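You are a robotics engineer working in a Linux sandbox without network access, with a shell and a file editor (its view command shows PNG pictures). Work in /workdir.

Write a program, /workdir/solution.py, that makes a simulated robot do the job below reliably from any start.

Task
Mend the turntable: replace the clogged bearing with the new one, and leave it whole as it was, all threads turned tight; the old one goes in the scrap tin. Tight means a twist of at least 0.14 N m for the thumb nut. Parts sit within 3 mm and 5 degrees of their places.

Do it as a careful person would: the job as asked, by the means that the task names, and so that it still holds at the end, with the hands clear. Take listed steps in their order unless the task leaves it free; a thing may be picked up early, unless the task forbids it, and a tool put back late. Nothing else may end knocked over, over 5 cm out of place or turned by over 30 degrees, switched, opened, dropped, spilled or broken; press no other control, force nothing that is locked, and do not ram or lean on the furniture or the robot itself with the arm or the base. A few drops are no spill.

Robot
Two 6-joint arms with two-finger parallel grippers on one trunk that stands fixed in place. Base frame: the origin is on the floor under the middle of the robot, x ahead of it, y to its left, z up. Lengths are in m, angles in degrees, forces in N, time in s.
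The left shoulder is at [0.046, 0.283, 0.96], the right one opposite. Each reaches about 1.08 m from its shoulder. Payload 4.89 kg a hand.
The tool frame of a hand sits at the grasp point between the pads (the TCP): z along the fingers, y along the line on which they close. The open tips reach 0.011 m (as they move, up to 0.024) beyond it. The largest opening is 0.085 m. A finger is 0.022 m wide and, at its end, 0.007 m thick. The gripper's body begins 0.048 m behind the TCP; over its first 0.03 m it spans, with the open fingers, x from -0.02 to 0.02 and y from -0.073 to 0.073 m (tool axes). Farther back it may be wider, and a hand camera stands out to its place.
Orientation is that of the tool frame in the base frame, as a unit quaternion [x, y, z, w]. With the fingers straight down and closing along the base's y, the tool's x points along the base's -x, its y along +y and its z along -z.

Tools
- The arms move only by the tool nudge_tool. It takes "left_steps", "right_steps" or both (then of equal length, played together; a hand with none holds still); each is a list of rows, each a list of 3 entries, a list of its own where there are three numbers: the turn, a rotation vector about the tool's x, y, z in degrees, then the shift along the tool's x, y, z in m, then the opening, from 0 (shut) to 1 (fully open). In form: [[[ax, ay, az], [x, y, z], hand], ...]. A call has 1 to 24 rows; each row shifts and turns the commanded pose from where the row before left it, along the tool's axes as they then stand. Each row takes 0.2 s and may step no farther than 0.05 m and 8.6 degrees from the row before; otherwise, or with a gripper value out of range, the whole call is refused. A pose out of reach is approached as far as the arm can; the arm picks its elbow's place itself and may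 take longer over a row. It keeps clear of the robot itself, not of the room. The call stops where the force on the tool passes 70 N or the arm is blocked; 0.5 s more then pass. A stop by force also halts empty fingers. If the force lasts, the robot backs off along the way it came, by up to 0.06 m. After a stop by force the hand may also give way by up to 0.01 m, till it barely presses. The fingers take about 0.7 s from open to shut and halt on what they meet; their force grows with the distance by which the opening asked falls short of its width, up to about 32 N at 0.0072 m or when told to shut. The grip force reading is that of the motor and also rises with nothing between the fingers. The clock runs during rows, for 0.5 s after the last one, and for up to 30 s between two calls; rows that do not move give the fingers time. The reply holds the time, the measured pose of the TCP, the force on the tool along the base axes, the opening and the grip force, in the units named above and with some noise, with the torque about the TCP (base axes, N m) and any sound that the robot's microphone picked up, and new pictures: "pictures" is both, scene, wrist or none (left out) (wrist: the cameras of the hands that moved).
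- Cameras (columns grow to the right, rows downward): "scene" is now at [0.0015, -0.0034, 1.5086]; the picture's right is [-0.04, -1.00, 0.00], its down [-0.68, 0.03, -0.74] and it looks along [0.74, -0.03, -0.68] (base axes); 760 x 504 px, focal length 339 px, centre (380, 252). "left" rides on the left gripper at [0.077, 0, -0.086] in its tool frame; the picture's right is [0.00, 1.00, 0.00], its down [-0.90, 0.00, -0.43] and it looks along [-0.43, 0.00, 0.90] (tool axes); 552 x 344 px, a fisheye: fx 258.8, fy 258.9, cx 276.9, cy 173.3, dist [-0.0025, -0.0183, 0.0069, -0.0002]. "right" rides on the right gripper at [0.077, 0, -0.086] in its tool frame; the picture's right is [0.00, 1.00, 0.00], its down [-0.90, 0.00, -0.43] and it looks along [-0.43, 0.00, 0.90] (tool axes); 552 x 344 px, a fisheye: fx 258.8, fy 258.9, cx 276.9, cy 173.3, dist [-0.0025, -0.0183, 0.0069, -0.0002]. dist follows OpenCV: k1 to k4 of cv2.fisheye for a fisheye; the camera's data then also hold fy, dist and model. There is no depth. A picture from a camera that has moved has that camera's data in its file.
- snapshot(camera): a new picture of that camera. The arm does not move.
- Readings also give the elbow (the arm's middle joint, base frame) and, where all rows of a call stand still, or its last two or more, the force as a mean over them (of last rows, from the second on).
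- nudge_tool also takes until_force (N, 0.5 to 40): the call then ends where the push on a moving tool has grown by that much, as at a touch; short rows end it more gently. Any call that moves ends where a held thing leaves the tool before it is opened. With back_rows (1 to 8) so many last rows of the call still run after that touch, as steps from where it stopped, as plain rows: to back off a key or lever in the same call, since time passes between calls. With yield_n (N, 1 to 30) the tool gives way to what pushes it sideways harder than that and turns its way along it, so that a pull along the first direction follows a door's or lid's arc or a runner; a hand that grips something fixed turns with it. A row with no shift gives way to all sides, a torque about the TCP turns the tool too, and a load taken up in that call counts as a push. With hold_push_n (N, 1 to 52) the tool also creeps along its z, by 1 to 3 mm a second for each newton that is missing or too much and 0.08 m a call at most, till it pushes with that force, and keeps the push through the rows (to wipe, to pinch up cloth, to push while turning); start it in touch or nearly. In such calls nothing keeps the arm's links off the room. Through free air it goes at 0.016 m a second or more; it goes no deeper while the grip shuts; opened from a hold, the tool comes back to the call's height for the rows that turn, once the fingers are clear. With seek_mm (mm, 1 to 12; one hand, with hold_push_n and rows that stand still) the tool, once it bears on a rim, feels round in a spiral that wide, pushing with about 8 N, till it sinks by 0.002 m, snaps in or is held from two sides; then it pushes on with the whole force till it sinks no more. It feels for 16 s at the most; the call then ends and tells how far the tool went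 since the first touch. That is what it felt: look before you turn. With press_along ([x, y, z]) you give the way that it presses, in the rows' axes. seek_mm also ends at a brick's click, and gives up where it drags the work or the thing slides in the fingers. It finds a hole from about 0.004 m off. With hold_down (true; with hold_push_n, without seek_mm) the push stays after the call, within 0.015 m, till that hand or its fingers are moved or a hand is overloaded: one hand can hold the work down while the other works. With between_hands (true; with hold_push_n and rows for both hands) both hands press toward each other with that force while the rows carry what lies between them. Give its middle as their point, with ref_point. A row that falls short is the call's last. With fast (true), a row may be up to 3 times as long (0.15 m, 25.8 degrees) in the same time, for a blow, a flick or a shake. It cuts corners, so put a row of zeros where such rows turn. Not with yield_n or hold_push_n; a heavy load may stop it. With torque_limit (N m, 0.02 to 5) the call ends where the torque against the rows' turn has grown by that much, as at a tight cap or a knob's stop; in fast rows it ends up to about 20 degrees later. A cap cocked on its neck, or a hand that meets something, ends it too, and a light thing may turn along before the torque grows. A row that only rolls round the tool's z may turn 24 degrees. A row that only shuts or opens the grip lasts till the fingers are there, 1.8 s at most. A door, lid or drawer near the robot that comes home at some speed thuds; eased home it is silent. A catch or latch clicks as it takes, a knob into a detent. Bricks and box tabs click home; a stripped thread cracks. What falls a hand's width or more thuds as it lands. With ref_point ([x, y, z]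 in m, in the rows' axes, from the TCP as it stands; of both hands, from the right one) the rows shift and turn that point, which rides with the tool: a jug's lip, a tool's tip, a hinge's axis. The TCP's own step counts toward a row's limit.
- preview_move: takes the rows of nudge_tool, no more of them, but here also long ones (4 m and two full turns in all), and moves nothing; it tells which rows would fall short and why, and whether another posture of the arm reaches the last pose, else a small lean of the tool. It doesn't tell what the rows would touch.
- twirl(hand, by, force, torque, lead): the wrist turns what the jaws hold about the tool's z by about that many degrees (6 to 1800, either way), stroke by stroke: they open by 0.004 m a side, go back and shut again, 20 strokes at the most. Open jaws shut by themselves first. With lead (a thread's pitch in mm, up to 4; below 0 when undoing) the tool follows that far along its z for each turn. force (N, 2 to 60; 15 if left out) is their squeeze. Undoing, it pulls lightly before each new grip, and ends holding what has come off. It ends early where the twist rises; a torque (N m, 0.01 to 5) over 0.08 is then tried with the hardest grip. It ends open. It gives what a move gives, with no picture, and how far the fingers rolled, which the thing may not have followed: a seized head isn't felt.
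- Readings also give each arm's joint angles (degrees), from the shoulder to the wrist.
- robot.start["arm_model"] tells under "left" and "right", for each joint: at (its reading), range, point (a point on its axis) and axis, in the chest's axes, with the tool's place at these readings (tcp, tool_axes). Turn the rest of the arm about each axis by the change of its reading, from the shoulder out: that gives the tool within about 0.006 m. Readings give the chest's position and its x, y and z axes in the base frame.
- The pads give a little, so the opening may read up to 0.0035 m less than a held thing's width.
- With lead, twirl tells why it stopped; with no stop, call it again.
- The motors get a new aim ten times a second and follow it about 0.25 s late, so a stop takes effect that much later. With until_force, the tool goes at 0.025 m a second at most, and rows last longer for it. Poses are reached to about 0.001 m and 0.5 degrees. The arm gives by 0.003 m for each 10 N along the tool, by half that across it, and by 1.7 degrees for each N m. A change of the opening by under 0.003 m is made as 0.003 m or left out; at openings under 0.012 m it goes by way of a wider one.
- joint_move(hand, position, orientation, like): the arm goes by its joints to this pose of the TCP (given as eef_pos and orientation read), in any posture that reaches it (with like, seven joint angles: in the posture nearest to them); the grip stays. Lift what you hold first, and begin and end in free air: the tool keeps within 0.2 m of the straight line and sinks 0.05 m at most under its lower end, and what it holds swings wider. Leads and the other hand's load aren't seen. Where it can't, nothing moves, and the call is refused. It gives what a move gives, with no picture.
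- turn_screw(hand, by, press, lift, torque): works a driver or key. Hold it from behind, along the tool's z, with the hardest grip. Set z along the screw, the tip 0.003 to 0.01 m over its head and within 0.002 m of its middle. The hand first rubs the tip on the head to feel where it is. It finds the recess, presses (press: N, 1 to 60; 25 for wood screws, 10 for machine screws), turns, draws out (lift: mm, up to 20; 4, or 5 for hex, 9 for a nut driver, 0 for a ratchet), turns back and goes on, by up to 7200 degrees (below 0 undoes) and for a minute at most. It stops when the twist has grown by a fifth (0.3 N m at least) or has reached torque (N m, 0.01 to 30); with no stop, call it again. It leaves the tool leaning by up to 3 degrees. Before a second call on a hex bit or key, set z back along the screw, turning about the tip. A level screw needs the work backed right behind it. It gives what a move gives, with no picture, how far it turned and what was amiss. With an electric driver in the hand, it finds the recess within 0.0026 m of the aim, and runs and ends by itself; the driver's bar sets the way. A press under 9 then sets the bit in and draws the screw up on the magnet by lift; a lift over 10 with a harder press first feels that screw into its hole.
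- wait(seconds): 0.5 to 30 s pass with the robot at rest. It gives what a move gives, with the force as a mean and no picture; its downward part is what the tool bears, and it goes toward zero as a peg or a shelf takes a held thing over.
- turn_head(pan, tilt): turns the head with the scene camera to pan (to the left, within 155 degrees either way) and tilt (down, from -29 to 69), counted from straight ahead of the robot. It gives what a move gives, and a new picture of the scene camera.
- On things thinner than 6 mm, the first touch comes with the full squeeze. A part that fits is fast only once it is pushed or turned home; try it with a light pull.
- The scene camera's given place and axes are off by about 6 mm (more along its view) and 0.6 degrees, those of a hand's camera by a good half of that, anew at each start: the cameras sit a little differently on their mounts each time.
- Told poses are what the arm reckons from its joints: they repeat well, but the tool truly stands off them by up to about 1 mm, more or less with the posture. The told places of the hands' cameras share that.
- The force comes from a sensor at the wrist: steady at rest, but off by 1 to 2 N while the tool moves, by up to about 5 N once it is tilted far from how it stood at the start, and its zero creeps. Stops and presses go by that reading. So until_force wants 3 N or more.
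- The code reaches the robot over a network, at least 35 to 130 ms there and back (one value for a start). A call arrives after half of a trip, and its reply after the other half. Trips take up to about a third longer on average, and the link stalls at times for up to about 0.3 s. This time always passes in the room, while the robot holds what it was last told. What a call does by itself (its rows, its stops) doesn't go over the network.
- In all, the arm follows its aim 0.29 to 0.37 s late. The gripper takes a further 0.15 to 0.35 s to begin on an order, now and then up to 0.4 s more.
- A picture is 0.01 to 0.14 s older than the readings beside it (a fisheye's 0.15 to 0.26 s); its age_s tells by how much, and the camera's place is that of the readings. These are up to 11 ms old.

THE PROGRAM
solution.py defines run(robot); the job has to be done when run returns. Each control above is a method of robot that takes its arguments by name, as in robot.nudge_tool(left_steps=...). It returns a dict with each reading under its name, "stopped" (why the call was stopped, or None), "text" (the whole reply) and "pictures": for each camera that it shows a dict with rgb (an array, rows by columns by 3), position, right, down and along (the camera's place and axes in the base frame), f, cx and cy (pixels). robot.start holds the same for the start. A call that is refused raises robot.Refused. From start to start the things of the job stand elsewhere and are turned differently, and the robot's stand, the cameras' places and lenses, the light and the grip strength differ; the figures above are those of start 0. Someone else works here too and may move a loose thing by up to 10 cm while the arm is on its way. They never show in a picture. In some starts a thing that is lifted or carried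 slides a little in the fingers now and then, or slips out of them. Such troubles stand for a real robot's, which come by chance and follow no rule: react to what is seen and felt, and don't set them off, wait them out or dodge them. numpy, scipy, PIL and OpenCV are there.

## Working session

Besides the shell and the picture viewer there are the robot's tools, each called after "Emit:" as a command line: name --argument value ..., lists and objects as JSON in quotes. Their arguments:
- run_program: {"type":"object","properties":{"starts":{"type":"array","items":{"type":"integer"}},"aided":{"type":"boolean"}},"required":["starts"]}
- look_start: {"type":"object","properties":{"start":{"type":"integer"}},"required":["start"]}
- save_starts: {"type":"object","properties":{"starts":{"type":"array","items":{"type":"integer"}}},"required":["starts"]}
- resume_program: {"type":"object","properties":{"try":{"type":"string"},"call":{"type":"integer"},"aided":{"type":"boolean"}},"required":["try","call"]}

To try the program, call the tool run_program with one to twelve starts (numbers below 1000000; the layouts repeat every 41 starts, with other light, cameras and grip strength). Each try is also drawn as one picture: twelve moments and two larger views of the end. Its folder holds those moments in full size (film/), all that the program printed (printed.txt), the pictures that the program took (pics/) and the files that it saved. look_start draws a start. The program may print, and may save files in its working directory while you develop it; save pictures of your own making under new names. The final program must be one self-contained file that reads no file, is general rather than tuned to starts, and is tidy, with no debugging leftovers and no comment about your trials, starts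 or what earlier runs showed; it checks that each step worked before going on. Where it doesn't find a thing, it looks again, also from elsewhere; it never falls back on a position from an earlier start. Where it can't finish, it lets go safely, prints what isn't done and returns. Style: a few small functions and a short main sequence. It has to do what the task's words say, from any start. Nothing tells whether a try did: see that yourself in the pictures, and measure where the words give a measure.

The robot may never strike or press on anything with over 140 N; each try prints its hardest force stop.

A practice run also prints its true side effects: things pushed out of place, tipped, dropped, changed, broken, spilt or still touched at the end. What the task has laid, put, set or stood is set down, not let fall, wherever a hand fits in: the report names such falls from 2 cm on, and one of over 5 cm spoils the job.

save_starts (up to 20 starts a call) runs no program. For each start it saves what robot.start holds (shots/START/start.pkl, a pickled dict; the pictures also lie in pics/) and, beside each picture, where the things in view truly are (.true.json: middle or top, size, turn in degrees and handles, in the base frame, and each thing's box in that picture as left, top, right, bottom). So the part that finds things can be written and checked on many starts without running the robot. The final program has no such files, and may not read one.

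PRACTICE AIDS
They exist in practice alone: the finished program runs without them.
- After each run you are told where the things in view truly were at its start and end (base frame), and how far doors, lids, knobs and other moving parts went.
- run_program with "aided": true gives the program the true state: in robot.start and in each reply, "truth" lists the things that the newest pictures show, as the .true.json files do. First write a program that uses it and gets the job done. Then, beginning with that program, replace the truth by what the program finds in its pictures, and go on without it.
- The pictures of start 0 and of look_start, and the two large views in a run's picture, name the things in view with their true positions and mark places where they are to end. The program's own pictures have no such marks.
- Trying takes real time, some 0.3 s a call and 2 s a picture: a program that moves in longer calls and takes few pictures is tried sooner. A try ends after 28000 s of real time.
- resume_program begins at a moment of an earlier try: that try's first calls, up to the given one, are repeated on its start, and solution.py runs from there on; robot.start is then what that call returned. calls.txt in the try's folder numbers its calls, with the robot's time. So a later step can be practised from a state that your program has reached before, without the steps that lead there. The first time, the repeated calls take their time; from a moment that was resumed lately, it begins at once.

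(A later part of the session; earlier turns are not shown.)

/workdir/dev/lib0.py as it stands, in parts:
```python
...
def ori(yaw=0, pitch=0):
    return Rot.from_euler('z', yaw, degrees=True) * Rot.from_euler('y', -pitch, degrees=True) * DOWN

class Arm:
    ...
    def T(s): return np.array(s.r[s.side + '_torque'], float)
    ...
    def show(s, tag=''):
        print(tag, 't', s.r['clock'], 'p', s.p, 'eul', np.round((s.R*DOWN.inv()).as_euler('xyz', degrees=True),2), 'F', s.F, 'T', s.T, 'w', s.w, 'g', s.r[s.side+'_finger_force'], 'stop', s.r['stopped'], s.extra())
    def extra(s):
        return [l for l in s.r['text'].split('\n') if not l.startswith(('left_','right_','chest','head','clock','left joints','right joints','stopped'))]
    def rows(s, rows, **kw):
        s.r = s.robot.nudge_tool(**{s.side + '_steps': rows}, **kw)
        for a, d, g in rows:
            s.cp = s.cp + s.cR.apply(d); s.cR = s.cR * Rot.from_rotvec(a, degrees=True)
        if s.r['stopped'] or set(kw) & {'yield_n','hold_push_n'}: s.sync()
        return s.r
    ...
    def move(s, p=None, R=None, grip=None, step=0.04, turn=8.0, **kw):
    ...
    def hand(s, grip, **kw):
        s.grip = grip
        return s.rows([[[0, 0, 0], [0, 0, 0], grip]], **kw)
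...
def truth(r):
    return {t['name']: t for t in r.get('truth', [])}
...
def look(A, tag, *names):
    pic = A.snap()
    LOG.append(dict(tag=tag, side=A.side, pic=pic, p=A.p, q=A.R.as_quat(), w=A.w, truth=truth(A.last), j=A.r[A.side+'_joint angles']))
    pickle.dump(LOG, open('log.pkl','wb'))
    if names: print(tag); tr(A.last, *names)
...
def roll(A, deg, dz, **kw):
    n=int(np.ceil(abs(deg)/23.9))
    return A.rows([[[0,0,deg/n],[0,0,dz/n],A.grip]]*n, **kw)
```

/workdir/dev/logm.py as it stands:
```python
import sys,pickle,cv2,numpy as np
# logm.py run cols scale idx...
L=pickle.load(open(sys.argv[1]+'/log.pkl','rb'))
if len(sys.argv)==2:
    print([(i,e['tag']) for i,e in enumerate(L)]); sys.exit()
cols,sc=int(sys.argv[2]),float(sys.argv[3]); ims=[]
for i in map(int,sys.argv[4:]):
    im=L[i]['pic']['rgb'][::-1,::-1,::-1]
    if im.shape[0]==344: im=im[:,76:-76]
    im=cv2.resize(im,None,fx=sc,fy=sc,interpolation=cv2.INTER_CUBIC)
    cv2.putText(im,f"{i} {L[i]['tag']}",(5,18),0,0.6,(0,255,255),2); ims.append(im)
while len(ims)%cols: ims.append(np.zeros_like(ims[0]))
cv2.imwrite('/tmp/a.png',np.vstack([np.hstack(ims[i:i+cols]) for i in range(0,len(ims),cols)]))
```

```bash
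cd /workdir; sh() { sed -e 's/stop stopped in row \([0-9]*\) (left hand): \(.\{0,45\}\).*\(\[.*\]\)$/STOP\1 \2 \3/' -e 's/stop None//' -e 's/  */ /g' -e 's/\[0\.[0-9]*, 0\.[0-9]*, 0\.[0-9]*\] \(-\?[0-9.]* [0-9]* \[\)/\1/' "$@"; }; echo "== 4"; sh runs/010_start4/out.txt | tail -32 | cut -c1-190; echo "== 6"; sh runs/010_start6/out.txt | grep -A1 "^seat\|^on stud\|^screw\|^end\|^open\|^twirl" | grep -v "^--" | cut -c1-230
```

```text
== 4
 new bearing [0.815, 0.231, 0.756] 145.0 0 [0.75, 0.762]
 dust cover [0.856, 0.106, 0.756] -99.0 0 [0.75, 0.763]
 ringed plate [0.711, -0.135, 0.765] -91.0 0 [0.75, 0.78]
 cork chuck [0.686, -0.001, 0.769] -90.0 0 [0.75, 0.789]
 thumb nut [0.674, 0.088, 0.757] -169.0 0 [0.75, 0.764]
 clogged bearing [0.806, 0.109, 0.756] -94.0 0 [0.75, 0.762]
 scrap tin [0.835, -0.24, 0.762] -90.0 0 [0.75, 0.774]
 turntable foot [0.815, 0.0, 0.802] -90.0 0 [0.75, 0.854]
 repair ware board [0.795, 0.0, 0.745] -90.0 0 [0.74, 0.75]
 turntable leaflet [1.081, -0.039, 0.873] -89.0 0 [0.74, 1.005]
slip
 new bearing [0.815, 0.231, 0.756] 145.0 0 [0.75, 0.762]
 dust cover [0.856, 0.106, 0.756] -99.0 0 [0.75, 0.763]
 ringed plate [0.711, -0.135, 0.765] -91.0 0 [0.75, 0.78]
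 cork chuck [0.686, -0.001, 0.769] -90.0 0 [0.75, 0.789]
 thumb nut [0.674, 0.088, 0.757] -169.0 0 [0.75, 0.764]
 clogged bearing [0.806, 0.109, 0.756] -94.0 0 [0.75, 0.762]
 scrap tin [0.835, -0.24, 0.762] -90.0 0 [0.75, 0.774]
 turntable foot [0.815, 0.0, 0.802] -90.0 0 [0.75, 0.854]
 repair ware board [0.795, 0.0, 0.745] -90.0 0 [0.74, 0.75]
 turntable leaflet [1.081, -0.039, 0.873] -89.0 0 [0.74, 1.005]
slip
 new bearing [0.815, 0.231, 0.756] 145.0 0 [0.75, 0.762]
 dust cover [0.856, 0.106, 0.756] -99.0 0 [0.75, 0.763]
 ringed plate [0.711, -0.135, 0.765] -91.0 0 [0.75, 0.78]
 cork chuck [0.686, -0.001, 0.769] -90.0 0 [0.75, 0.789]
 thumb nut [0.674, 0.088, 0.757] -169.0 0 [0.75, 0.764]
 clogged bearing [0.806, 0.109, 0.756] -94.0 0 [0.75, 0.762]
 scrap tin [0.835, -0.24, 0.762] -90.0 0 [0.75, 0.774]
 turntable foot [0.815, 0.0, 0.802] -90.0 0 [0.75, 0.854]
 repair ware board [0.795, 0.0, 0.745] -90.0 0 [0.74, 0.75]
 turntable leaflet [1.081, -0.039, 0.873] -89.0 0 [0.74, 1.005]
== 6
seat 0.8075 t 223.5 p [0.8656 0.0494 0.8079] eul [ -0.49 0.15 -20.04] F [ 0.5 -0.3 0.9] T [0.01 0.06 0. ] w 0.0407 g 37.0 STOP21 the force on the tool changed by as much as w []
on new bearing
seat 0.8071 t 245.2 p [0.8642 0.0496 0.8068] eul [ -0.47 0.03 -20.04] F [ 0.1 -0.9 0.7] T [ 0.1 -0.01 -0.02] w 0.0507 g 37.0 STOP21 the force on the tool changed by as much as w []
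on dust cover
seat 0.8281 t 267.7 p [0.8652 0.0492 0.8274] eul [ -0.36 0.05 -20.04] F [-0.7 0.5 -1.6] T [-0.02 -0.09 0.01] w 0.0392 g 36.7 STOP21 the force on the tool changed by as much as w []
on ringed plate
seat 0.8404 t 288.5 p [0.8645 0.05 0.8404] eul [ -0.36 0.05 -20.04] F [-0.8 0. 3.1] T [0.05 0.02 0.01] w 0.0548 g 37.8 []
on cork chuck
on stud t 309.3 p [0.8646 0.0502 0.8804] eul [ 0.47 0.03 143.75] F [-0.2 0.1 1. ] T [-0.01 -0.11 0. ] w 0.0318 g 37.5 STOP6 the force on the tool changed by as much as w []
side nut
screw t 314.0 p [0.8653 0.0499 0.8775] eul [ 0.23 -0.12 -176.33] F [ 4.5 -1.4 -3.1] T [ 0.28 -0.04 0.03] w 0.0314 g 37.6 []
 turned 320.0
screw t 325.2 p [0.8644 0.0501 0.877 ] eul [ 0.23 -0.12 -176.22] F [0.3 0.5 0.2] T [ 0.06 -0.03 0.02] w 0.0318 g 38.0 []
 turned 320.1
screw t 335.4 p [0.8647 0.0498 0.8759] eul [ 0.22 -0.35 -176.1 ] F [ 2.4 -0.2 -0.3] T [0.21 0.01 0.02] w 0.0307 g 37.8 []
 turned 319.9
screw t 346.0 p [0.8644 0.05 0.8741] eul [ 0.11 -0.23 -176.33] F [-0.8 -0.6 0.7] T [ 0.32 -0.18 0.02] w 0.0314 g 37.2 []
 turned 319.9
screw t 356.1 p [0.8646 0.0499 0.8731] eul [ 0.22 -0.24 -176.56] F [ 1.3 -0.3 2.9] T [0.24 0. 0.03] w 0.0318 g 38.7 []
 turned 320.2
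screw t 366.7 p [0.8646 0.05 0.8716] eul [ 0.23 -0.12 -176.45] F [ 0.4 -0.6 1. ] T [ 0.3 -0.1 0. ] w 0.0307 g 38.0 []
 turned 320.29999999999995
screw t 376.9 p [0.8647 0.0502 0.87 ] eul [ 0.27 -0.31 -149.04] F [-1.6 0.9 1.2] T [-0.18 -0.05 -0.16] w 0.0314 g 37.7 STOP14 the torque grew by the amount asked; the comm []
 turned 292.9
end t 378.2 p [0.8647 0.0502 0.87 ] eul [ 0.27 -0.31 -148.9 ] F [-1.05 1.31 0.44] T [-0.21 0.01 -0.14] w 0.0314 g 37.7 []
open t 380.7 p [0.8647 0.0502 0.8701] eul [ 0.27 -0.31 -148.79] F [0.27 0.49 0.57] T [-0.08 0.04 -0.02] w 0.0425 g 0.1 []
twirl t 401.4 p [0.8647 0.0504 0.8701] eul [ 0.32 -0.35 -113.83] F [0.52 0.59 0.97] T [-0.08 0.07 0. ] w 0.0474 g 0.1 stop the twist at the wrist rose to the torque asked for ['fingers rolled: 0.0', 'strokes: 2']
final
```

```bash
cd /workdir; cat > dev/sh.sh <<'E'
#!/bin/bash
sed -e 's/stop stopped in row \([0-9]*\) (left hand): \(.\{0,45\}\).*\(\[.*\]\)$/STOP\1 \2 \3/' -e 's/stop None//' -e 's/  */ /g' -e 's/\[0\.[0-9]*, 0\.[0-9]*, 0\.[0-9]*\] \(-\?[0-9.]* [0-9]* \[\)/\1/' -e 's/the force on the tool changed by as much as w/force/' "$@"
E
chmod +x dev/sh.sh; echo "== 4"; grep -B8 SLIP runs/010_start4/out.txt | cut -c1-330; for s in 2 3 4 5 6 7 8 9; do echo "== $s"; dev/sh.sh runs/010_start$s/out.txt | grep -A3 "^side ringed\|^side dust" | grep "^side\|cover\|clog" | cut -c1-60 | tr '\n' '|'; echo; dev/sh.sh runs/010_start$s/out.txt | grep -v "^ " | grep "^screw\|^end\|^twirl\|^on stud" | tail -3 | sed 's/eul[^F]*F/F/' | cut -c1-190; grep "   turned" runs/010_start$s/out.txt | awk '{s+=$2} END {print "total",s}'; done; grep -A1 "^hover\|^grip" runs/010_start9/out.txt | dev/sh.sh | cut -c1-100 | tail -22
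```

```text
== 4
parked clogged bearing
     clogged bearing [0.806, 0.109, 0.756] [0.042, 0.042, 0.012] -94.0 0 [0.75, 0.762]
hover new bearing
     new bearing [0.818, 0.231, 0.756] [0.042, 0.042, 0.012] 142.0 0 [0.75, 0.762]
grip new bearing t 218.0 p [0.8173 0.2311 0.7785] eul [ -0.11  -0.02 -20.04] F [0.33 0.31 0.74] T [0.   0.02 0.  ] w 0.0408 g 31.2 stop None []
held new bearing
     new bearing [0.818, 0.23, 0.768] [0.042, 0.042, 0.012] 143.0 0 [0.762, 0.774]
up t 221.2 p [0.8172 0.2305 0.8886] eul [ -0.09  -0.13 -20.04] F [ 0.2 -0.1  0.7] T [ 0.    0.03 -0.01] w 0.03 g 0.1 stop stopped in row 3 (left hand): the held thing left the tool; the commanded pose is now the measured one ['heard: thud']
SLIP
== 2
side ringed plate| dust cover [0.866, 0.05, 0.793] -90.0 0 [0.786, 0.799]|side up ringed plate|
screw t 337.7 p [0.8652 0.0507 0.8674] F [0.4 1.1 0.4] T [-0.06 0.04 -0.05] w 0.0316 g 36.6 STOP13 the torque grew by the amount asked; the comm []
end t 339.0 p [0.8652 0.0507 0.8674] F [0.14 1.18 0.1 ] T [-0.09 0.09 -0.06] w 0.0316 g 36.6 []
twirl t 355.3 p [0.8653 0.0507 0.8675] F [0.33 0.73 0.27] T [-0.1 0.02 -0.01] w 0.0475 g 0.0 stop the twist at the wrist rose to the torque asked for ['fingers rolled: 8.0', 'strokes: 2']
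total 2163.6
== 3
side ringed plate| dust cover [0.816, 0.0, 0.793] -90.0 0 [0.786, 0.8]|side up ringed plate|
screw t 316.8 p [0.8148 0. 0.8692] F [ 0.4 -0.8 0.7] T [ 0.09 -0.02 -0.14] w 0.0307 g 31.7 STOP13 the torque grew by the amount asked; the comm []
end t 317.9 p [0.8148 0. 0.8692] F [ 0.06 -0.66 0.95] T [ 0.09 -0.01 -0.11] w 0.0307 g 31.9 []
twirl t 333.9 p [ 0.8148 -0.0001 0.8692] F [ 0.12 -0.76 0.02] T [ 0.12 -0.01 0. ] w 0.0474 g 0.0 stop the twist at the wrist rose to the torque asked for ['fingers rolled: 9.0', 'strokes: 2'
total 2160.6
== 4
side ringed plate| dust cover [0.815, 0.0, 0.788] -90.0 0 [0.782, 0.795]|side up ringed plate|side dust cover| dust cover [0.815, 0.0, 0.795] -91.0 0 [0.788, 0.801]| clogged bearing [0.815, 0.0, 0.786] -90.0 0 [0.78, 0.792]|
total 
== 5
side ringed plate| dust cover [0.815, -0.051, 0.788] -90.0 0 [0.782, 0.795]|side up ringed plate|side dust cover| dust cover [0.815, -0.051, 0.795] -90.0 0 [0.788, 0.801]| clogged bearing [0.815, -0.051, 0.786] -90.0 0 [0.78, 0.792|
screw t 361.5 p [ 0.8149 -0.0508 0.8692] F [-2.1 0.7 -0.2] T [ 0.01 -0.03 -0.09] w 0.0317 g 32.7 STOP14 the torque grew by the amount asked; the comm []
end t 362.7 p [ 0.8149 -0.0508 0.8692] F [-2.88 1.29 0.22] T [-0.13 -0.14 -0.04] w 0.0317 g 32.9 []
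twirl t 378.5 p [ 0.8149 -0.0506 0.8695] F [-0.37 -0.05 -0.02] T [ 0.04 -0.03 0. ] w 0.0473 g 0.0 stop the twist at the wrist rose to the torque asked for ['fingers rolled: 9.0', 'strokes: 2
total 2191.7
== 6
side ringed plate| dust cover [0.865, 0.05, 0.788] -90.0 0 [0.782, 0.795]|side up ringed plate|side dust cover| dust cover [0.865, 0.05, 0.795] -90.0 0 [0.788, 0.801]| clogged bearing [0.865, 0.05, 0.786] -90.0 0 [0.78, 0.792]|
screw t 376.9 p [0.8647 0.0502 0.87 ] F [-1.6 0.9 1.2] T [-0.18 -0.05 -0.16] w 0.0314 g 37.7 STOP14 the torque grew by the amount asked; the comm []
end t 378.2 p [0.8647 0.0502 0.87 ] F [-1.05 1.31 0.44] T [-0.21 0.01 -0.14] w 0.0314 g 37.7 []
twirl t 401.4 p [0.8647 0.0504 0.8701] F [0.52 0.59 0.97] T [-0.08 0.07 0. ] w 0.0474 g 0.1 stop the twist at the wrist rose to the torque asked for ['fingers rolled: 0.0', 'strokes: 2']
total 2213.3
== 7
side ringed plate| dust cover [0.815, 0.05, 0.793] -90.0 0 [0.786, 0.799]|side up ringed plate|
screw t 325.5 p [0.8149 0.05 0.8674] F [0.3 0.3 0.6] T [ 0.11 -0.05 -0.1 ] w 0.0313 g 43.8 STOP13 the torque grew by the amount asked; the comm []
end t 326.7 p [0.8149 0.05 0.8674] F [0.05 0.26 0.54] T [ 0.1 -0.04 -0.08] w 0.0313 g 43.8 []
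twirl t 342.9 p [0.815 0.05 0.8676] F [ 0.33 -0.28 0.44] T [0.08 0.04 0.01] w 0.0472 g 0.1 stop the twist at the wrist rose to the torque asked for ['fingers rolled: 8.0', 'strokes: 2']
total 2161.6
== 8
side ringed plate| dust cover [0.815, 0.1, 0.793] -90.0 0 [0.786, 0.799]|side up ringed plate|
screw t 312.5 p [0.8152 0.0993 0.8682] F [ 2.9 -2.4 0.5] T [-0.08 0.08 -0.07] w 0.0312 g 28.6 STOP13 the torque grew by the amount asked; the comm []
end t 313.7 p [0.8153 0.0993 0.8683] F [ 2.69 -2.68 0.76] T [-0.06 0.29 -0.08] w 0.0312 g 29.0 []
twirl t 329.4 p [0.8155 0.1003 0.8683] F [ 0.58 0.22 -0.06] T [-0.02 0.07 -0.01] w 0.0473 g 0.2 stop the twist at the wrist rose to the torque asked for ['fingers rolled: 10.0', 'strokes: 2'
total 2160.6
== 9
side ringed plate| dust cover [0.815, 0.05, 0.793] -91.0 0 [0.787, 0.8]|side up ringed plate|
screw t 317.8 p [0.8148 0.0503 0.8686] F [-0.7 0.2 0.4] T [ 0.16 -0.11 -0.12] w 0.0312 g 35.9 STOP4 the torque grew by the amount asked; the comm []
end t 318.9 p [0.8148 0.0503 0.8686] F [-0.7 0.29 0.41] T [ 0.19 -0.06 -0.05] w 0.0312 g 36.5 []
twirl t 334.2 p [0.8149 0.0501 0.8689] F [ 0.07 -0.66 -0.05] T [ 0.16 -0.03 0. ] w 0.0472 g 0.0 stop the twist at the wrist rose to the torque asked for ['fingers rolled: 9.0', 'strokes: 2']
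total 2292.3
grip clogged bearing t 151.4 p [0.8147 0.0504 0.8069] eul [ 0. 0. -20.15] F [ 0.52 -0.4 0.55] T [0.0
slow t 156.3 p [0.8145 0.0501 0.813 ] eul [ 0. 0. -20.15] F [ 0.7 -0.3 -0.7] T [0.06 0.13 0.02] w 0.
--
hover new bearing
 new bearing [0.885, 0.192, 0.756] 76.0 0 [0.75, 0.762]
grip new bearing t 175.1 p [0.8837 0.1928 0.7773] eul [ -0.28 -0.4 -20.15] F [ 0.25 -0.73 0.53] T [ 
held new bearing
--
hover ringed plate
 ringed plate [0.71, -0.085, 0.778] -91.0 0 [0.763, 0.793]
grip ringed plate t 195.7 p [ 0.7107 -0.0862 0.7955] eul [ -0.28 -0.4 -20.15] F [ 0.21 -0.44 0.58] T
held ringed plate
--
hover cork chuck
 cork chuck [0.685, 0.05, 0.769] -90.0 0 [0.75, 0.789]
grip cork chuck t 216.6 p [0.6843 0.0493 0.7885] eul [ -0.26 -0.51 -20.15] F [ 0.17 -0.24 0.62] T [0
held cork chuck
--
hover thumb nut
 thumb nut [0.675, 0.139, 0.757] 179.0 0 [0.75, 0.764]
grip thumb nut t 235.4 p [0.6741 0.1389 0.7765] eul [ -0.26 -0.51 -20.17] F [ 0.26 -0.36 0.39] T [0.
held thumb nut
```

```bash
cd /workdir; cat dev/lib0.py > solution.py; cat >> solution.py <<'E'
import sys
def run(robot):
    sys.stdout=open('out.txt','w',buffering=1)
    K = truth(robot.start); c = np.array(K['thumb nut']['centre'][:2])
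    P = lambda dx,dy,z: np.array([c[0]+dx,c[1]+dy,z])
    L = Arm(robot, 'left')
    L.move(P(0,0,0.90), ori(-20,0)); L.move(P(0,0,0.870), grip=0.5); L.hand(0)
    def steps(d,n,lim):
        out=[]
        for i in range(n):
            L.rows([[[0,0,d],[0,0,0],0]]); out.append((round(L.r['left_joint angles'][6],1),round(float(L.T[2]),2)))
            if L.extra(): out.append(L.extra())
            if abs(L.T[2])>lim: break
        print(' '.join(map(str,out))); look(L,'t','nut','foot')
    steps(-2,12,9); steps(2,30,0.5); steps(-2,4,9)
    L.hand(0.5); j=L.r['left_joint angles'][6]; roll(L,j+160,0)
    for k in range(9):
        L.hand(0); roll(L,-320,-0.00111)
        if k>=6:
            p0=L.cp.copy()
            L.move(p0+[0,0,0.005], step=0.001, until_force=4); L.show('pull')
            if not L.r['stopped']: break
            L.move(p0)
        L.hand(0.5); roll(L,320,0)
    for off in (0.001,0.002,0.003):
        L.move(P(off,0,0.886)); L.move(P(off,0,0.876),step=0.002,until_force=3); L.show('touch %g'%off); look(L,'n','nut')
        L.move(L.cp-[0,0,0.001]); roll(L,320,0.0011); L.show('turned'); look(L,'n','nut','foot')
        p0=L.cp.copy(); L.move(p0+[0,0,0.006], step=0.001, until_force=4); L.show('pull')
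        roll(L,-320,-0.0011); L.move(L.cp+[0,0,0.006], step=0.001, until_force=4); L.show('pull2')
        if L.r['stopped']: break
E
```

```text
(no output)
```

Emit:
run_program --starts '[10,11,12]' --aided true

```text
start 10: the program ran to its end; ended at 154 s after 90 calls; force stops 0; side effects: chuck nut is still touched; picture: runs/011_start10/film.png
truly, at the start (base frame, m): new bearing middle [0.749, 0.209, 0.756], turned 95.0 degrees; ringed plate middle [0.815, 0.05, 0.81], turned -90.0 degrees; cork chuck middle [0.815, 0.05, 0.822], turned -90.0 degrees; thumb nut middle [0.815, 0.05, 0.851], turned -90.0 degrees; scrap tin top [0.835, -0.19, 0.754], turned -90.0 degrees; scrap tin middle [0.835, -0.19, 0.762], turned -90.0 degrees
truly, at the end (base frame, m): new bearing middle [0.749, 0.209, 0.756], turned 95.0 degrees; ringed plate middle [0.815, 0.05, 0.81], turned -90.0 degrees; cork chuck middle [0.815, 0.05, 0.822], turned -90.0 degrees; thumb nut middle [0.818, 0.05, 0.873], turned 3.0 degrees; scrap tin top [0.835, -0.19, 0.754], turned -90.0 degrees; turntable foot middle [0.815, 0.05, 0.802], turned -90.0 degrees; repair ware board middle [0.795, 0.05, 0.745], turned -90.0 degrees; scrap tin middle [0.835, -0.19, 0.762], turned -90.0 degrees; turntable leaflet middle [1.125, 0.05, 0.873], turned -78.0 degrees

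start 11: the program ran to its end; ended at 157 s after 89 calls; force stops 0; side effects: chuck nut is still touched; picture: runs/011_start11/film.png
truly, at the start (base frame, m): new bearing middle [0.814, 0.249, 0.756], turned -17.0 degrees; ringed plate middle [0.815, 0.0, 0.81], turned -90.0 degrees; cork chuck middle [0.815, 0.0, 0.822], turned -90.0 degrees; thumb nut middle [0.815, 0.0, 0.851], turned -90.0 degrees; scrap tin top [0.835, -0.24, 0.754], turned -90.0 degrees; scrap tin middle [0.835, -0.24, 0.762], turned -90.0 degrees
truly, at the end (base frame, m): new bearing middle [0.814, 0.249, 0.756], turned -17.0 degrees; ringed plate middle [0.816, 0.0, 0.81], turned -90.0 degrees; cork chuck middle [0.816, 0.0, 0.822], turned -90.0 degrees; thumb nut middle [0.818, 0.0, 0.866], turned -1.0 degrees; scrap tin top [0.835, -0.24, 0.754], turned -90.0 degrees; turntable foot middle [0.816, 0.0, 0.802], turned -90.0 degrees; repair ware board middle [0.795, 0.0, 0.745], turned -90.0 degrees; scrap tin middle [0.835, -0.24, 0.762], turned -90.0 degrees; turntable leaflet middle [1.116, -0.017, 0.873], turned -89.0 degrees

start 12: the program ran to its end; ended at 144 s after 90 calls; force stops 0; side effects: chuck nut is still touched; picture: runs/011_start12/film.png
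truly, at the start (base frame, m): new bearing middle [0.835, 0.237, 0.756], turned -109.0 degrees; ringed plate middle [0.815, 0.0, 0.81], turned -90.0 degrees; cork chuck middle [0.815, 0.0, 0.822], turned -90.0 degrees; thumb nut middle [0.815, 0.0, 0.851], turned -90.0 degrees; scrap tin top [0.835, -0.24, 0.754], turned -90.0 degrees
truly, at the end (base frame, m): new bearing middle [0.835, 0.237, 0.756], turned -109.0 degrees; ringed plate middle [0.815, 0.0, 0.81], turned -90.0 degrees; cork chuck middle [0.815, 0.0, 0.822], turned -90.0 degrees; thumb nut middle [0.819, 0.0, 0.873], turned -4.0 degrees; scrap tin top [0.835, -0.24, 0.754], turned -90.0 degrees; turntable foot middle [0.815, 0.0, 0.802], turned -90.0 degrees; repair ware board middle [0.795, 0.0, 0.745], turned -90.0 degrees; scrap tin middle [0.835, -0.24, 0.762], turned -90.0 degrees; turntable leaflet middle [1.106, 0.055, 0.873], turned -85.0 degrees
```

```bash
cd /workdir; for d in runs/011*; do echo == $d; dev/sh.sh $d/out.txt | grep -v "^[nt]$" | sed 's/eul[^F]*F/F/; s/, /:/g' | cut -c1-500; done
```

```text
== runs/011_start10
(-1.5:-0.15) (0.4:-0.24) (2.5:-0.25) (4.2:-0.25) (6.3:-0.23) (8.6:-0.21) (10.3:-0.17) (12.6:-0.14) (14.5:-0.17) (16.7:-0.14) (18.6:-0.12) (20.7:-0.09)
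 thumb nut [0.815:0.05:0.851] -69.0 0 [0.844:0.858]
 turntable foot [0.815:0.05:0.802] -90.0 0 [0.75:0.854]
(19.3:0.13) (17.3:0.14) (15.4:0.15) (13.3:0.18) (11.3:0.19) (9.5:0.21) (7.4:0.24) (5.5:0.23) (3.3:0.23) (1.4:0.25) (-0.7:0.26) (-1.9:0.6)
 thumb nut [0.815:0.05:0.851] -90.0 0 [0.844:0.858]
 turntable foot [0.815:0.05:0.802] -90.0 0 [0.75:0.854]
(-1.5:-0.15) (0.6:-0.24) (2.7:-0.24) (4.3:-0.21)
 thumb nut [0.815:0.05:0.851] -85.0 0 [0.844:0.858]
 turntable foot [0.815:0.05:0.802] -90.0 0 [0.75:0.854]
pull t 107.9 p [0.8152 0.0497 0.8847] F [ 0.6 0.2 -1. ] T [-0.01 0.07 -0.03] w 0.0319 g 29.7 []
touch 0.001 t 110.6 p [0.816 0.0498 0.8821] F [-0.4 0.1 0.1] T [ 0.01 -0.02 -0.01] w 0.0319 g 30.1 STOP6 force []
 thumb nut [0.816:0.05:0.861] -6.0 0 [0.853:0.868]
turned t 115.2 p [0.8152 0.0501 0.8789] F [-2.6 1.5 -1.1] T [-0.09 0.07 0.03] w 0.0319 g 29.9 []
 thumb nut [0.815:0.05:0.857] 35.0 0 [0.85:0.864]
 turntable foot [0.815:0.05:0.802] -90.0 0 [0.75:0.854]
pull t 116.9 p [0.8152 0.0501 0.8789] F [-0.2 0.8 -1.2] T [-0.09 0.05 0.01] w 0.0319 g 30.3 STOP5 force []
pull2 t 122.8 p [0.8164 0.05 0.8868] F [ 0.5 0.5 -0.2] T [-0.06 0.08 -0.04] w 0.0319 g 29.4 []
touch 0.002 t 125.4 p [0.8183 0.0495 0.8834] F [ 0.5 0. -0.3] T [ 0. 0.06 -0.01] w 0.0319 g 30.6 STOP5 force []
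 thumb nut [0.818:0.049:0.862] -5.0 0 [0.854:0.869]
turned t 130.4 p [0.8165 0.0494 0.8821] F [-1.9 -2.1 2.7] T [0.02 0.2 0. ] w 0.0319 g 29.7 []
 thumb nut [0.816:0.049:0.86] 35.0 1 [0.853:0.868]
 turntable foot [0.815:0.05:0.802] -90.0 0 [0.75:0.854]
pull t 132.6 p [0.8182 0.0496 0.887 ] F [ 0.3 0.4 -0.4] T [-0.06 0.05 -0.01] w 0.0319 g 29.8 []
pull2 t 138.4 p [0.8179 0.0496 0.8947] F [-0.2 -0.1 -1.4] T [ 0.03 -0.04 -0.01] w 0.0319 g 29.6 []
touch 0.003 t 140.9 p [0.8179 0.0504 0.8833] F [0.2 0.1 0.7] T [0.01 0.06 0. ] w 0.0319 g 30.1 STOP5 force []
 thumb nut [0.818:0.05:0.862] -5.0 1 [0.854:0.869]
turned t 145.6 p [0.8169 0.0501 0.8823] F [-1.8 -1.9 3.4] T [-0.06 0.16 0. ] w 0.0319 g 30.0 []
 thumb nut [0.817:0.05:0.86] 35.0 1 [0.853:0.868]
 turntable foot [0.815:0.05:0.802] -90.0 0 [0.75:0.854]
pull t 147.8 p [0.8177 0.0503 0.887 ] F [ 0. -0.3 -0.9] T [ 0.06 0. -0.02] w 0.0319 g 30.0 []
pull2 t 153.6 p [0.8179 0.0501 0.8947] F [-0.1 0.2 -0.9] T [-0.02 -0.01 -0.01] w 0.0311 g 30.0 []
== runs/011_start11
(2.1:-0.13) (3.7:-0.24) (6.0:-0.24) (7.8:-0.23) (9.6:-0.23) (11.8:-0.22) (13.6:-0.2) (15.9:-0.18) (17.7:-0.17) (20.1:-0.15) (22.0:-0.1) (23.9:-0.1)
 thumb nut [0.815:0.0:0.851] -70.0 0 [0.844:0.858]
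 turntable foot [0.815:0.0:0.802] -90.0 0 [0.75:0.854]
(22.6:0.15) (20.5:0.17) (18.7:0.17) (16.4:0.19) (14.7:0.21) (12.5:0.24) (10.7:0.24) (8.5:0.26) (6.8:0.26) (4.5:0.25) (3.1:0.55)
 thumb nut [0.815:0.0:0.851] -90.0 0 [0.844:0.858]
 turntable foot [0.815:0.0:0.802] -90.0 0 [0.75:0.854]
(3.5:-0.24) (5.8:-0.2) (7.6:-0.24) (10.0:-0.2)
 thumb nut [0.815:0.0:0.851] -84.0 0 [0.844:0.858]
 turntable foot [0.815:0.0:0.802] -90.0 0 [0.75:0.854]
pull t 110.3 p [ 0.8148 -0.0003 0.884 ] F [-0.4 1.3 -0.7] T [-0.17 -0.06 0.01] w 0.0317 g 30.6 []
touch 0.001 t 113.4 p [ 0.8152 -0.0001 0.8789] F [-0.5 0.8 0.9] T [-0.07 -0.01 0.03] w 0.0317 g 30.7 STOP6 force []
 thumb nut [0.815:0.0:0.858] -4.0 0 [0.851:0.865]
turned t 118.1 p [0.8156 0. 0.8779] F [-3.8 1.8 2.1] T [-0.12 0.05 0.04] w 0.0317 g 30.4 []
 thumb nut [0.815:0.0:0.857] 36.0 0 [0.85:0.864]
 turntable foot [0.815:0.0:0.802] -90.0 0 [0.75:0.854]
pull t 120.0 p [0.8157 0.0001 0.8779] F [-0.4 0.9 -0.2] T [-0.11 0.04 0.02] w 0.0317 g 30.7 STOP5 force []
pull2 t 125.8 p [ 0.8158 -0.0003 0.8852] F [-0.4 1.1 -0.9] T [-0.15 -0.04 0.01] w 0.0317 g 30.7 []
touch 0.002 t 128.5 p [ 0.8171 -0.0005 0.8819] F [-0.9 0.8 0.3] T [-0.06 -0.06 0.02] w 0.0317 g 30.6 STOP5 force []
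 thumb nut [0.817:0.0:0.861] -3.0 0 [0.854:0.868]
turned t 133.5 p [ 0.8166 -0.0006 0.8811] F [-2.7 -0.2 2.7] T [-0.06 0.13 0.02] w 0.0317 g 30.7 []
 thumb nut [0.816:0.0:0.859] 37.0 5 [0.851:0.868]
 turntable foot [0.815:0.0:0.802] -90.0 0 [0.75:0.854]
pull t 135.8 p [0.8174 0.0001 0.8863] F [-0.2 1. -0.4] T [-0.14 -0.03 0. ] w 0.0317 g 30.6 []
pull2 t 141.6 p [ 0.8175 -0.0002 0.8939] F [-0.1 0.5 -0.2] T [-0.04 -0.02 0. ] w 0.0317 g 31.2 []
touch 0.003 t 144.4 p [0.8178 0. 0.8817] F [-1. 0.7 0.6] T [-0.16 -0.1 0.01] w 0.0317 g 31.0 STOP6 force []
 thumb nut [0.817:0.001:0.861] -2.0 4 [0.852:0.87]
turned t 149.2 p [0.8162 0.0001 0.879 ] F [-6. 0.5 0.9] T [-0.23 -0.02 0.06] w 0.0317 g 31.0 []
 thumb nut [0.815:0.0:0.858] 39.0 0 [0.851:0.865]
 turntable foot [0.815:0.0:0.802] -90.0 0 [0.75:0.854]
pull t 150.9 p [0.8167 0.0001 0.8791] F [-3. 1.3 0.6] T [-0.17 0.02 0.02] w 0.0317 g 30.8 STOP5 force []
pull2 t 157.0 p [0.8186 0.0003 0.8868] F [-0.4 0.6 0. ] T [-0.07 -0.05 0. ] w 0.0317 g 30.6 []
== runs/011_start12
(1.9:-0.13) (3.5:-0.24) (5.9:-0.23) (7.6:-0.22) (9.9:-0.21) (11.7:-0.21) (13.8:-0.2) (15.7:-0.16) (18.0:-0.15) (19.8:-0.14) (21.9:-0.12) (23.9:-0.09)
 thumb nut [0.815:0.0:0.851] -69.0 0 [0.844:0.858]
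 turntable foot [0.815:0.0:0.802] -90.0 0 [0.75:0.854]
(22.5:0.11) (20.7:0.14) (18.6:0.16) (16.3:0.17) (14.7:0.2) (12.8:0.21) (10.4:0.23) (8.8:0.23) (6.7:0.23) (4.8:0.24) (2.8:0.26) (1.3:0.59)
 thumb nut [0.815:0.0:0.851] -90.0 0 [0.844:0.858]
 turntable foot [0.815:0.0:0.802] -90.0 0 [0.75:0.854]
(1.9:-0.17) (3.6:-0.25) (5.7:-0.23) (7.7:-0.23)
 thumb nut [0.815:0.0:0.851] -85.0 0 [0.844:0.858]
 turntable foot [0.815:0.0:0.802] -90.0 0 [0.75:0.854]
pull t 101.7 p [ 0.8149 -0.0001 0.8841] F [ 0.1 0. -1.1] T [ 0. 0.03 -0.02] w 0.032 g 28.8 []
touch 0.001 t 104.2 p [ 0.8157 -0.0002 0.8811] F [0. 0.1 0.5] T [0.03 0.06 0. ] w 0.032 g 28.9 STOP6 force []
 thumb nut [0.816:0.0:0.86] -5.0 0 [0.853:0.867]
turned t 108.5 p [ 0.8151 -0. 0.878 ] F [-2.8 0. -0.8] T [0.1 0.12 0.04] w 0.0316 g 28.7 []
 thumb nut [0.815:0.0:0.857] 36.0 0 [0.85:0.864]
 turntable foot [0.815:0.0:0.802] -90.0 0 [0.75:0.854]
pull t 110.1 p [ 0.8151 -0. 0.878 ] F [ 0. -0.8 -0.2] T [0.12 0.1 0. ] w 0.0316 g 29.0 STOP5 force []
pull2 t 115.5 p [ 0.8158 -0.0003 0.8858] F [ 0.7 0.2 -0.7] T [-0.02 0.09 -0.02] w 0.0316 g 28.9 []
touch 0.002 t 118.0 p [ 0.8177 -0.0003 0.8821] F [ 0.9 -0.3 -0.4] T [0.05 0.12 0. ] w 0.0316 g 28.3 STOP5 force []
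 thumb nut [0.818:0.0:0.861] -4.0 0 [0.854:0.869]
turned t 122.3 p [ 0.817 -0.0004 0.882 ] F [-1. -1. 3.8] T [0.08 0.08 0. ] w 0.0316 g 28.6 []
 thumb nut [0.817:-0.001:0.861] 36.0 0 [0.854:0.868]
 turntable foot [0.815:0.0:0.802] -90.0 0 [0.75:0.854]
pull t 124.3 p [ 0.8185 -0.0002 0.8859] F [-0.1 0. -0.8] T [-0.01 -0.01 -0.02] w 0.0316 g 28.7 []
pull2 t 129.8 p [ 0.8178 -0.0004 0.8942] F [ 0.6 -0.6 -0.8] T [ 0.1 0.08 -0.03] w 0.0316 g 28.8 []
touch 0.003 t 132.3 p [0.818 0.0006 0.8823] F [0.5 0.1 0.2] T [0. 0.1 0.01] w 0.0316 g 28.8 STOP6 force []
 thumb nut [0.818:0.001:0.861] -3.0 0 [0.854:0.869]
turned t 136.6 p [0.8178 0.0001 0.8823] F [ 0.2 -2. 3.9] T [-0.01 0.06 0. ] w 0.0316 g 28.6 []
 thumb nut [0.818:0.0:0.861] 36.0 0 [0.854:0.869]
 turntable foot [0.815:0.0:0.802] -90.0 0 [0.75:0.854]
pull t 138.7 p [0.8178 0. 0.8863] F [ 0.4 0.2 -0.8] T [-0.01 0.06 -0.01] w 0.0316 g 28.9 []
pull2 t 144.2 p [0.8184 0.0002 0.8936] F [ 0.6 -0.1 -1.2] T [ 0.03 0.08 -0.02] w 0.0316 g 29.4 []
```

```bash
cd /workdir; python3 dev/logm.py runs/010_start5 | tr -d "'(" | sed 's/), /; /g'; python3 - <<'E'
import pickle,cv2,numpy as np
L=pickle.load(open('runs/010_start5/log.pkl','rb'))
want=['cal','held nut','held cork chuck','around clogged bearing','bare','above new bearing','above dust cover','above ringed plate','on cork chuck']
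ims=[]
for w in want:
    e=[e for e in L if e['tag']==w][1 if w=='cal' else 0]
    im=e['pic']['rgb'][::-1,::-1,::-1][20:260,156:396]
    im=cv2.resize(im,None,fx=2.2,fy=2.2,interpolation=cv2.INTER_CUBIC); cv2.putText(im,w,(5,18),0,0.6,(0,255,255),2); ims.append(im)
cv2.imwrite('/tmp/a.png',np.vstack([np.hstack(ims[i:i+3]) for i in (0,3,6)]))
E
```

```text
[0, over; 1, over; 2, cal; 3, cal; 4, cal; 5, cal; 6, cal; 7, held nut; 8, parked thumb nut; 9, hover cork chuck; 10, around cork chuck; 11, side cork chuck; 12, side up cork chuck; 13, held cork chuck; 14, parked cork chuck; 15, hover ringed plate; 16, around ringed plate; 17, side ringed plate; 18, side up ringed plate; 19, held ringed plate; 20, parked ringed plate; 21, stack; 22, hover dust cover; 23, around dust cover; 24, side dust cover; 25, side up dust cover; 26, held dust cover; 27, parked dust cover; 28, stack; 29, hover clogged bearing; 30, around clogged bearing; 31, side clogged bearing; 32, side up clogged bearing; 33, held clogged bearing; 34, parked clogged bearing; 35, bare; 36, hover new bearing; 37, around new bearing; 38, held new bearing; 39, above new bearing; 40, side above new bearing; 41, on new bearing; 42, hover dust cover; 43, around dust cover; 44, held dust cover; 45, above dust cover; 46, side above dust cover; 47, on dust cover; 48, hover ringed plate; 49, around ringed plate; 50, held ringed plate; 51, above ringed plate; 52, side above ringed plate; 53, on ringed plate; 54, hover cork chuck; 55, around cork chuck; 56, held cork chuck; 57, above cork chuck; 58, side above cork chuck; 59, on cork chuck; 60, hover thumb nut; 61, around thumb nut; 62, held thumb nut; 63, above thumb nut; 64, side above thumb nut; 65, side nut; 66, side nut; 67, side nut; 68, side nut; 69, side nut; 70,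 side nut; 71, side nut; 72, side nut; 73, final)]
```

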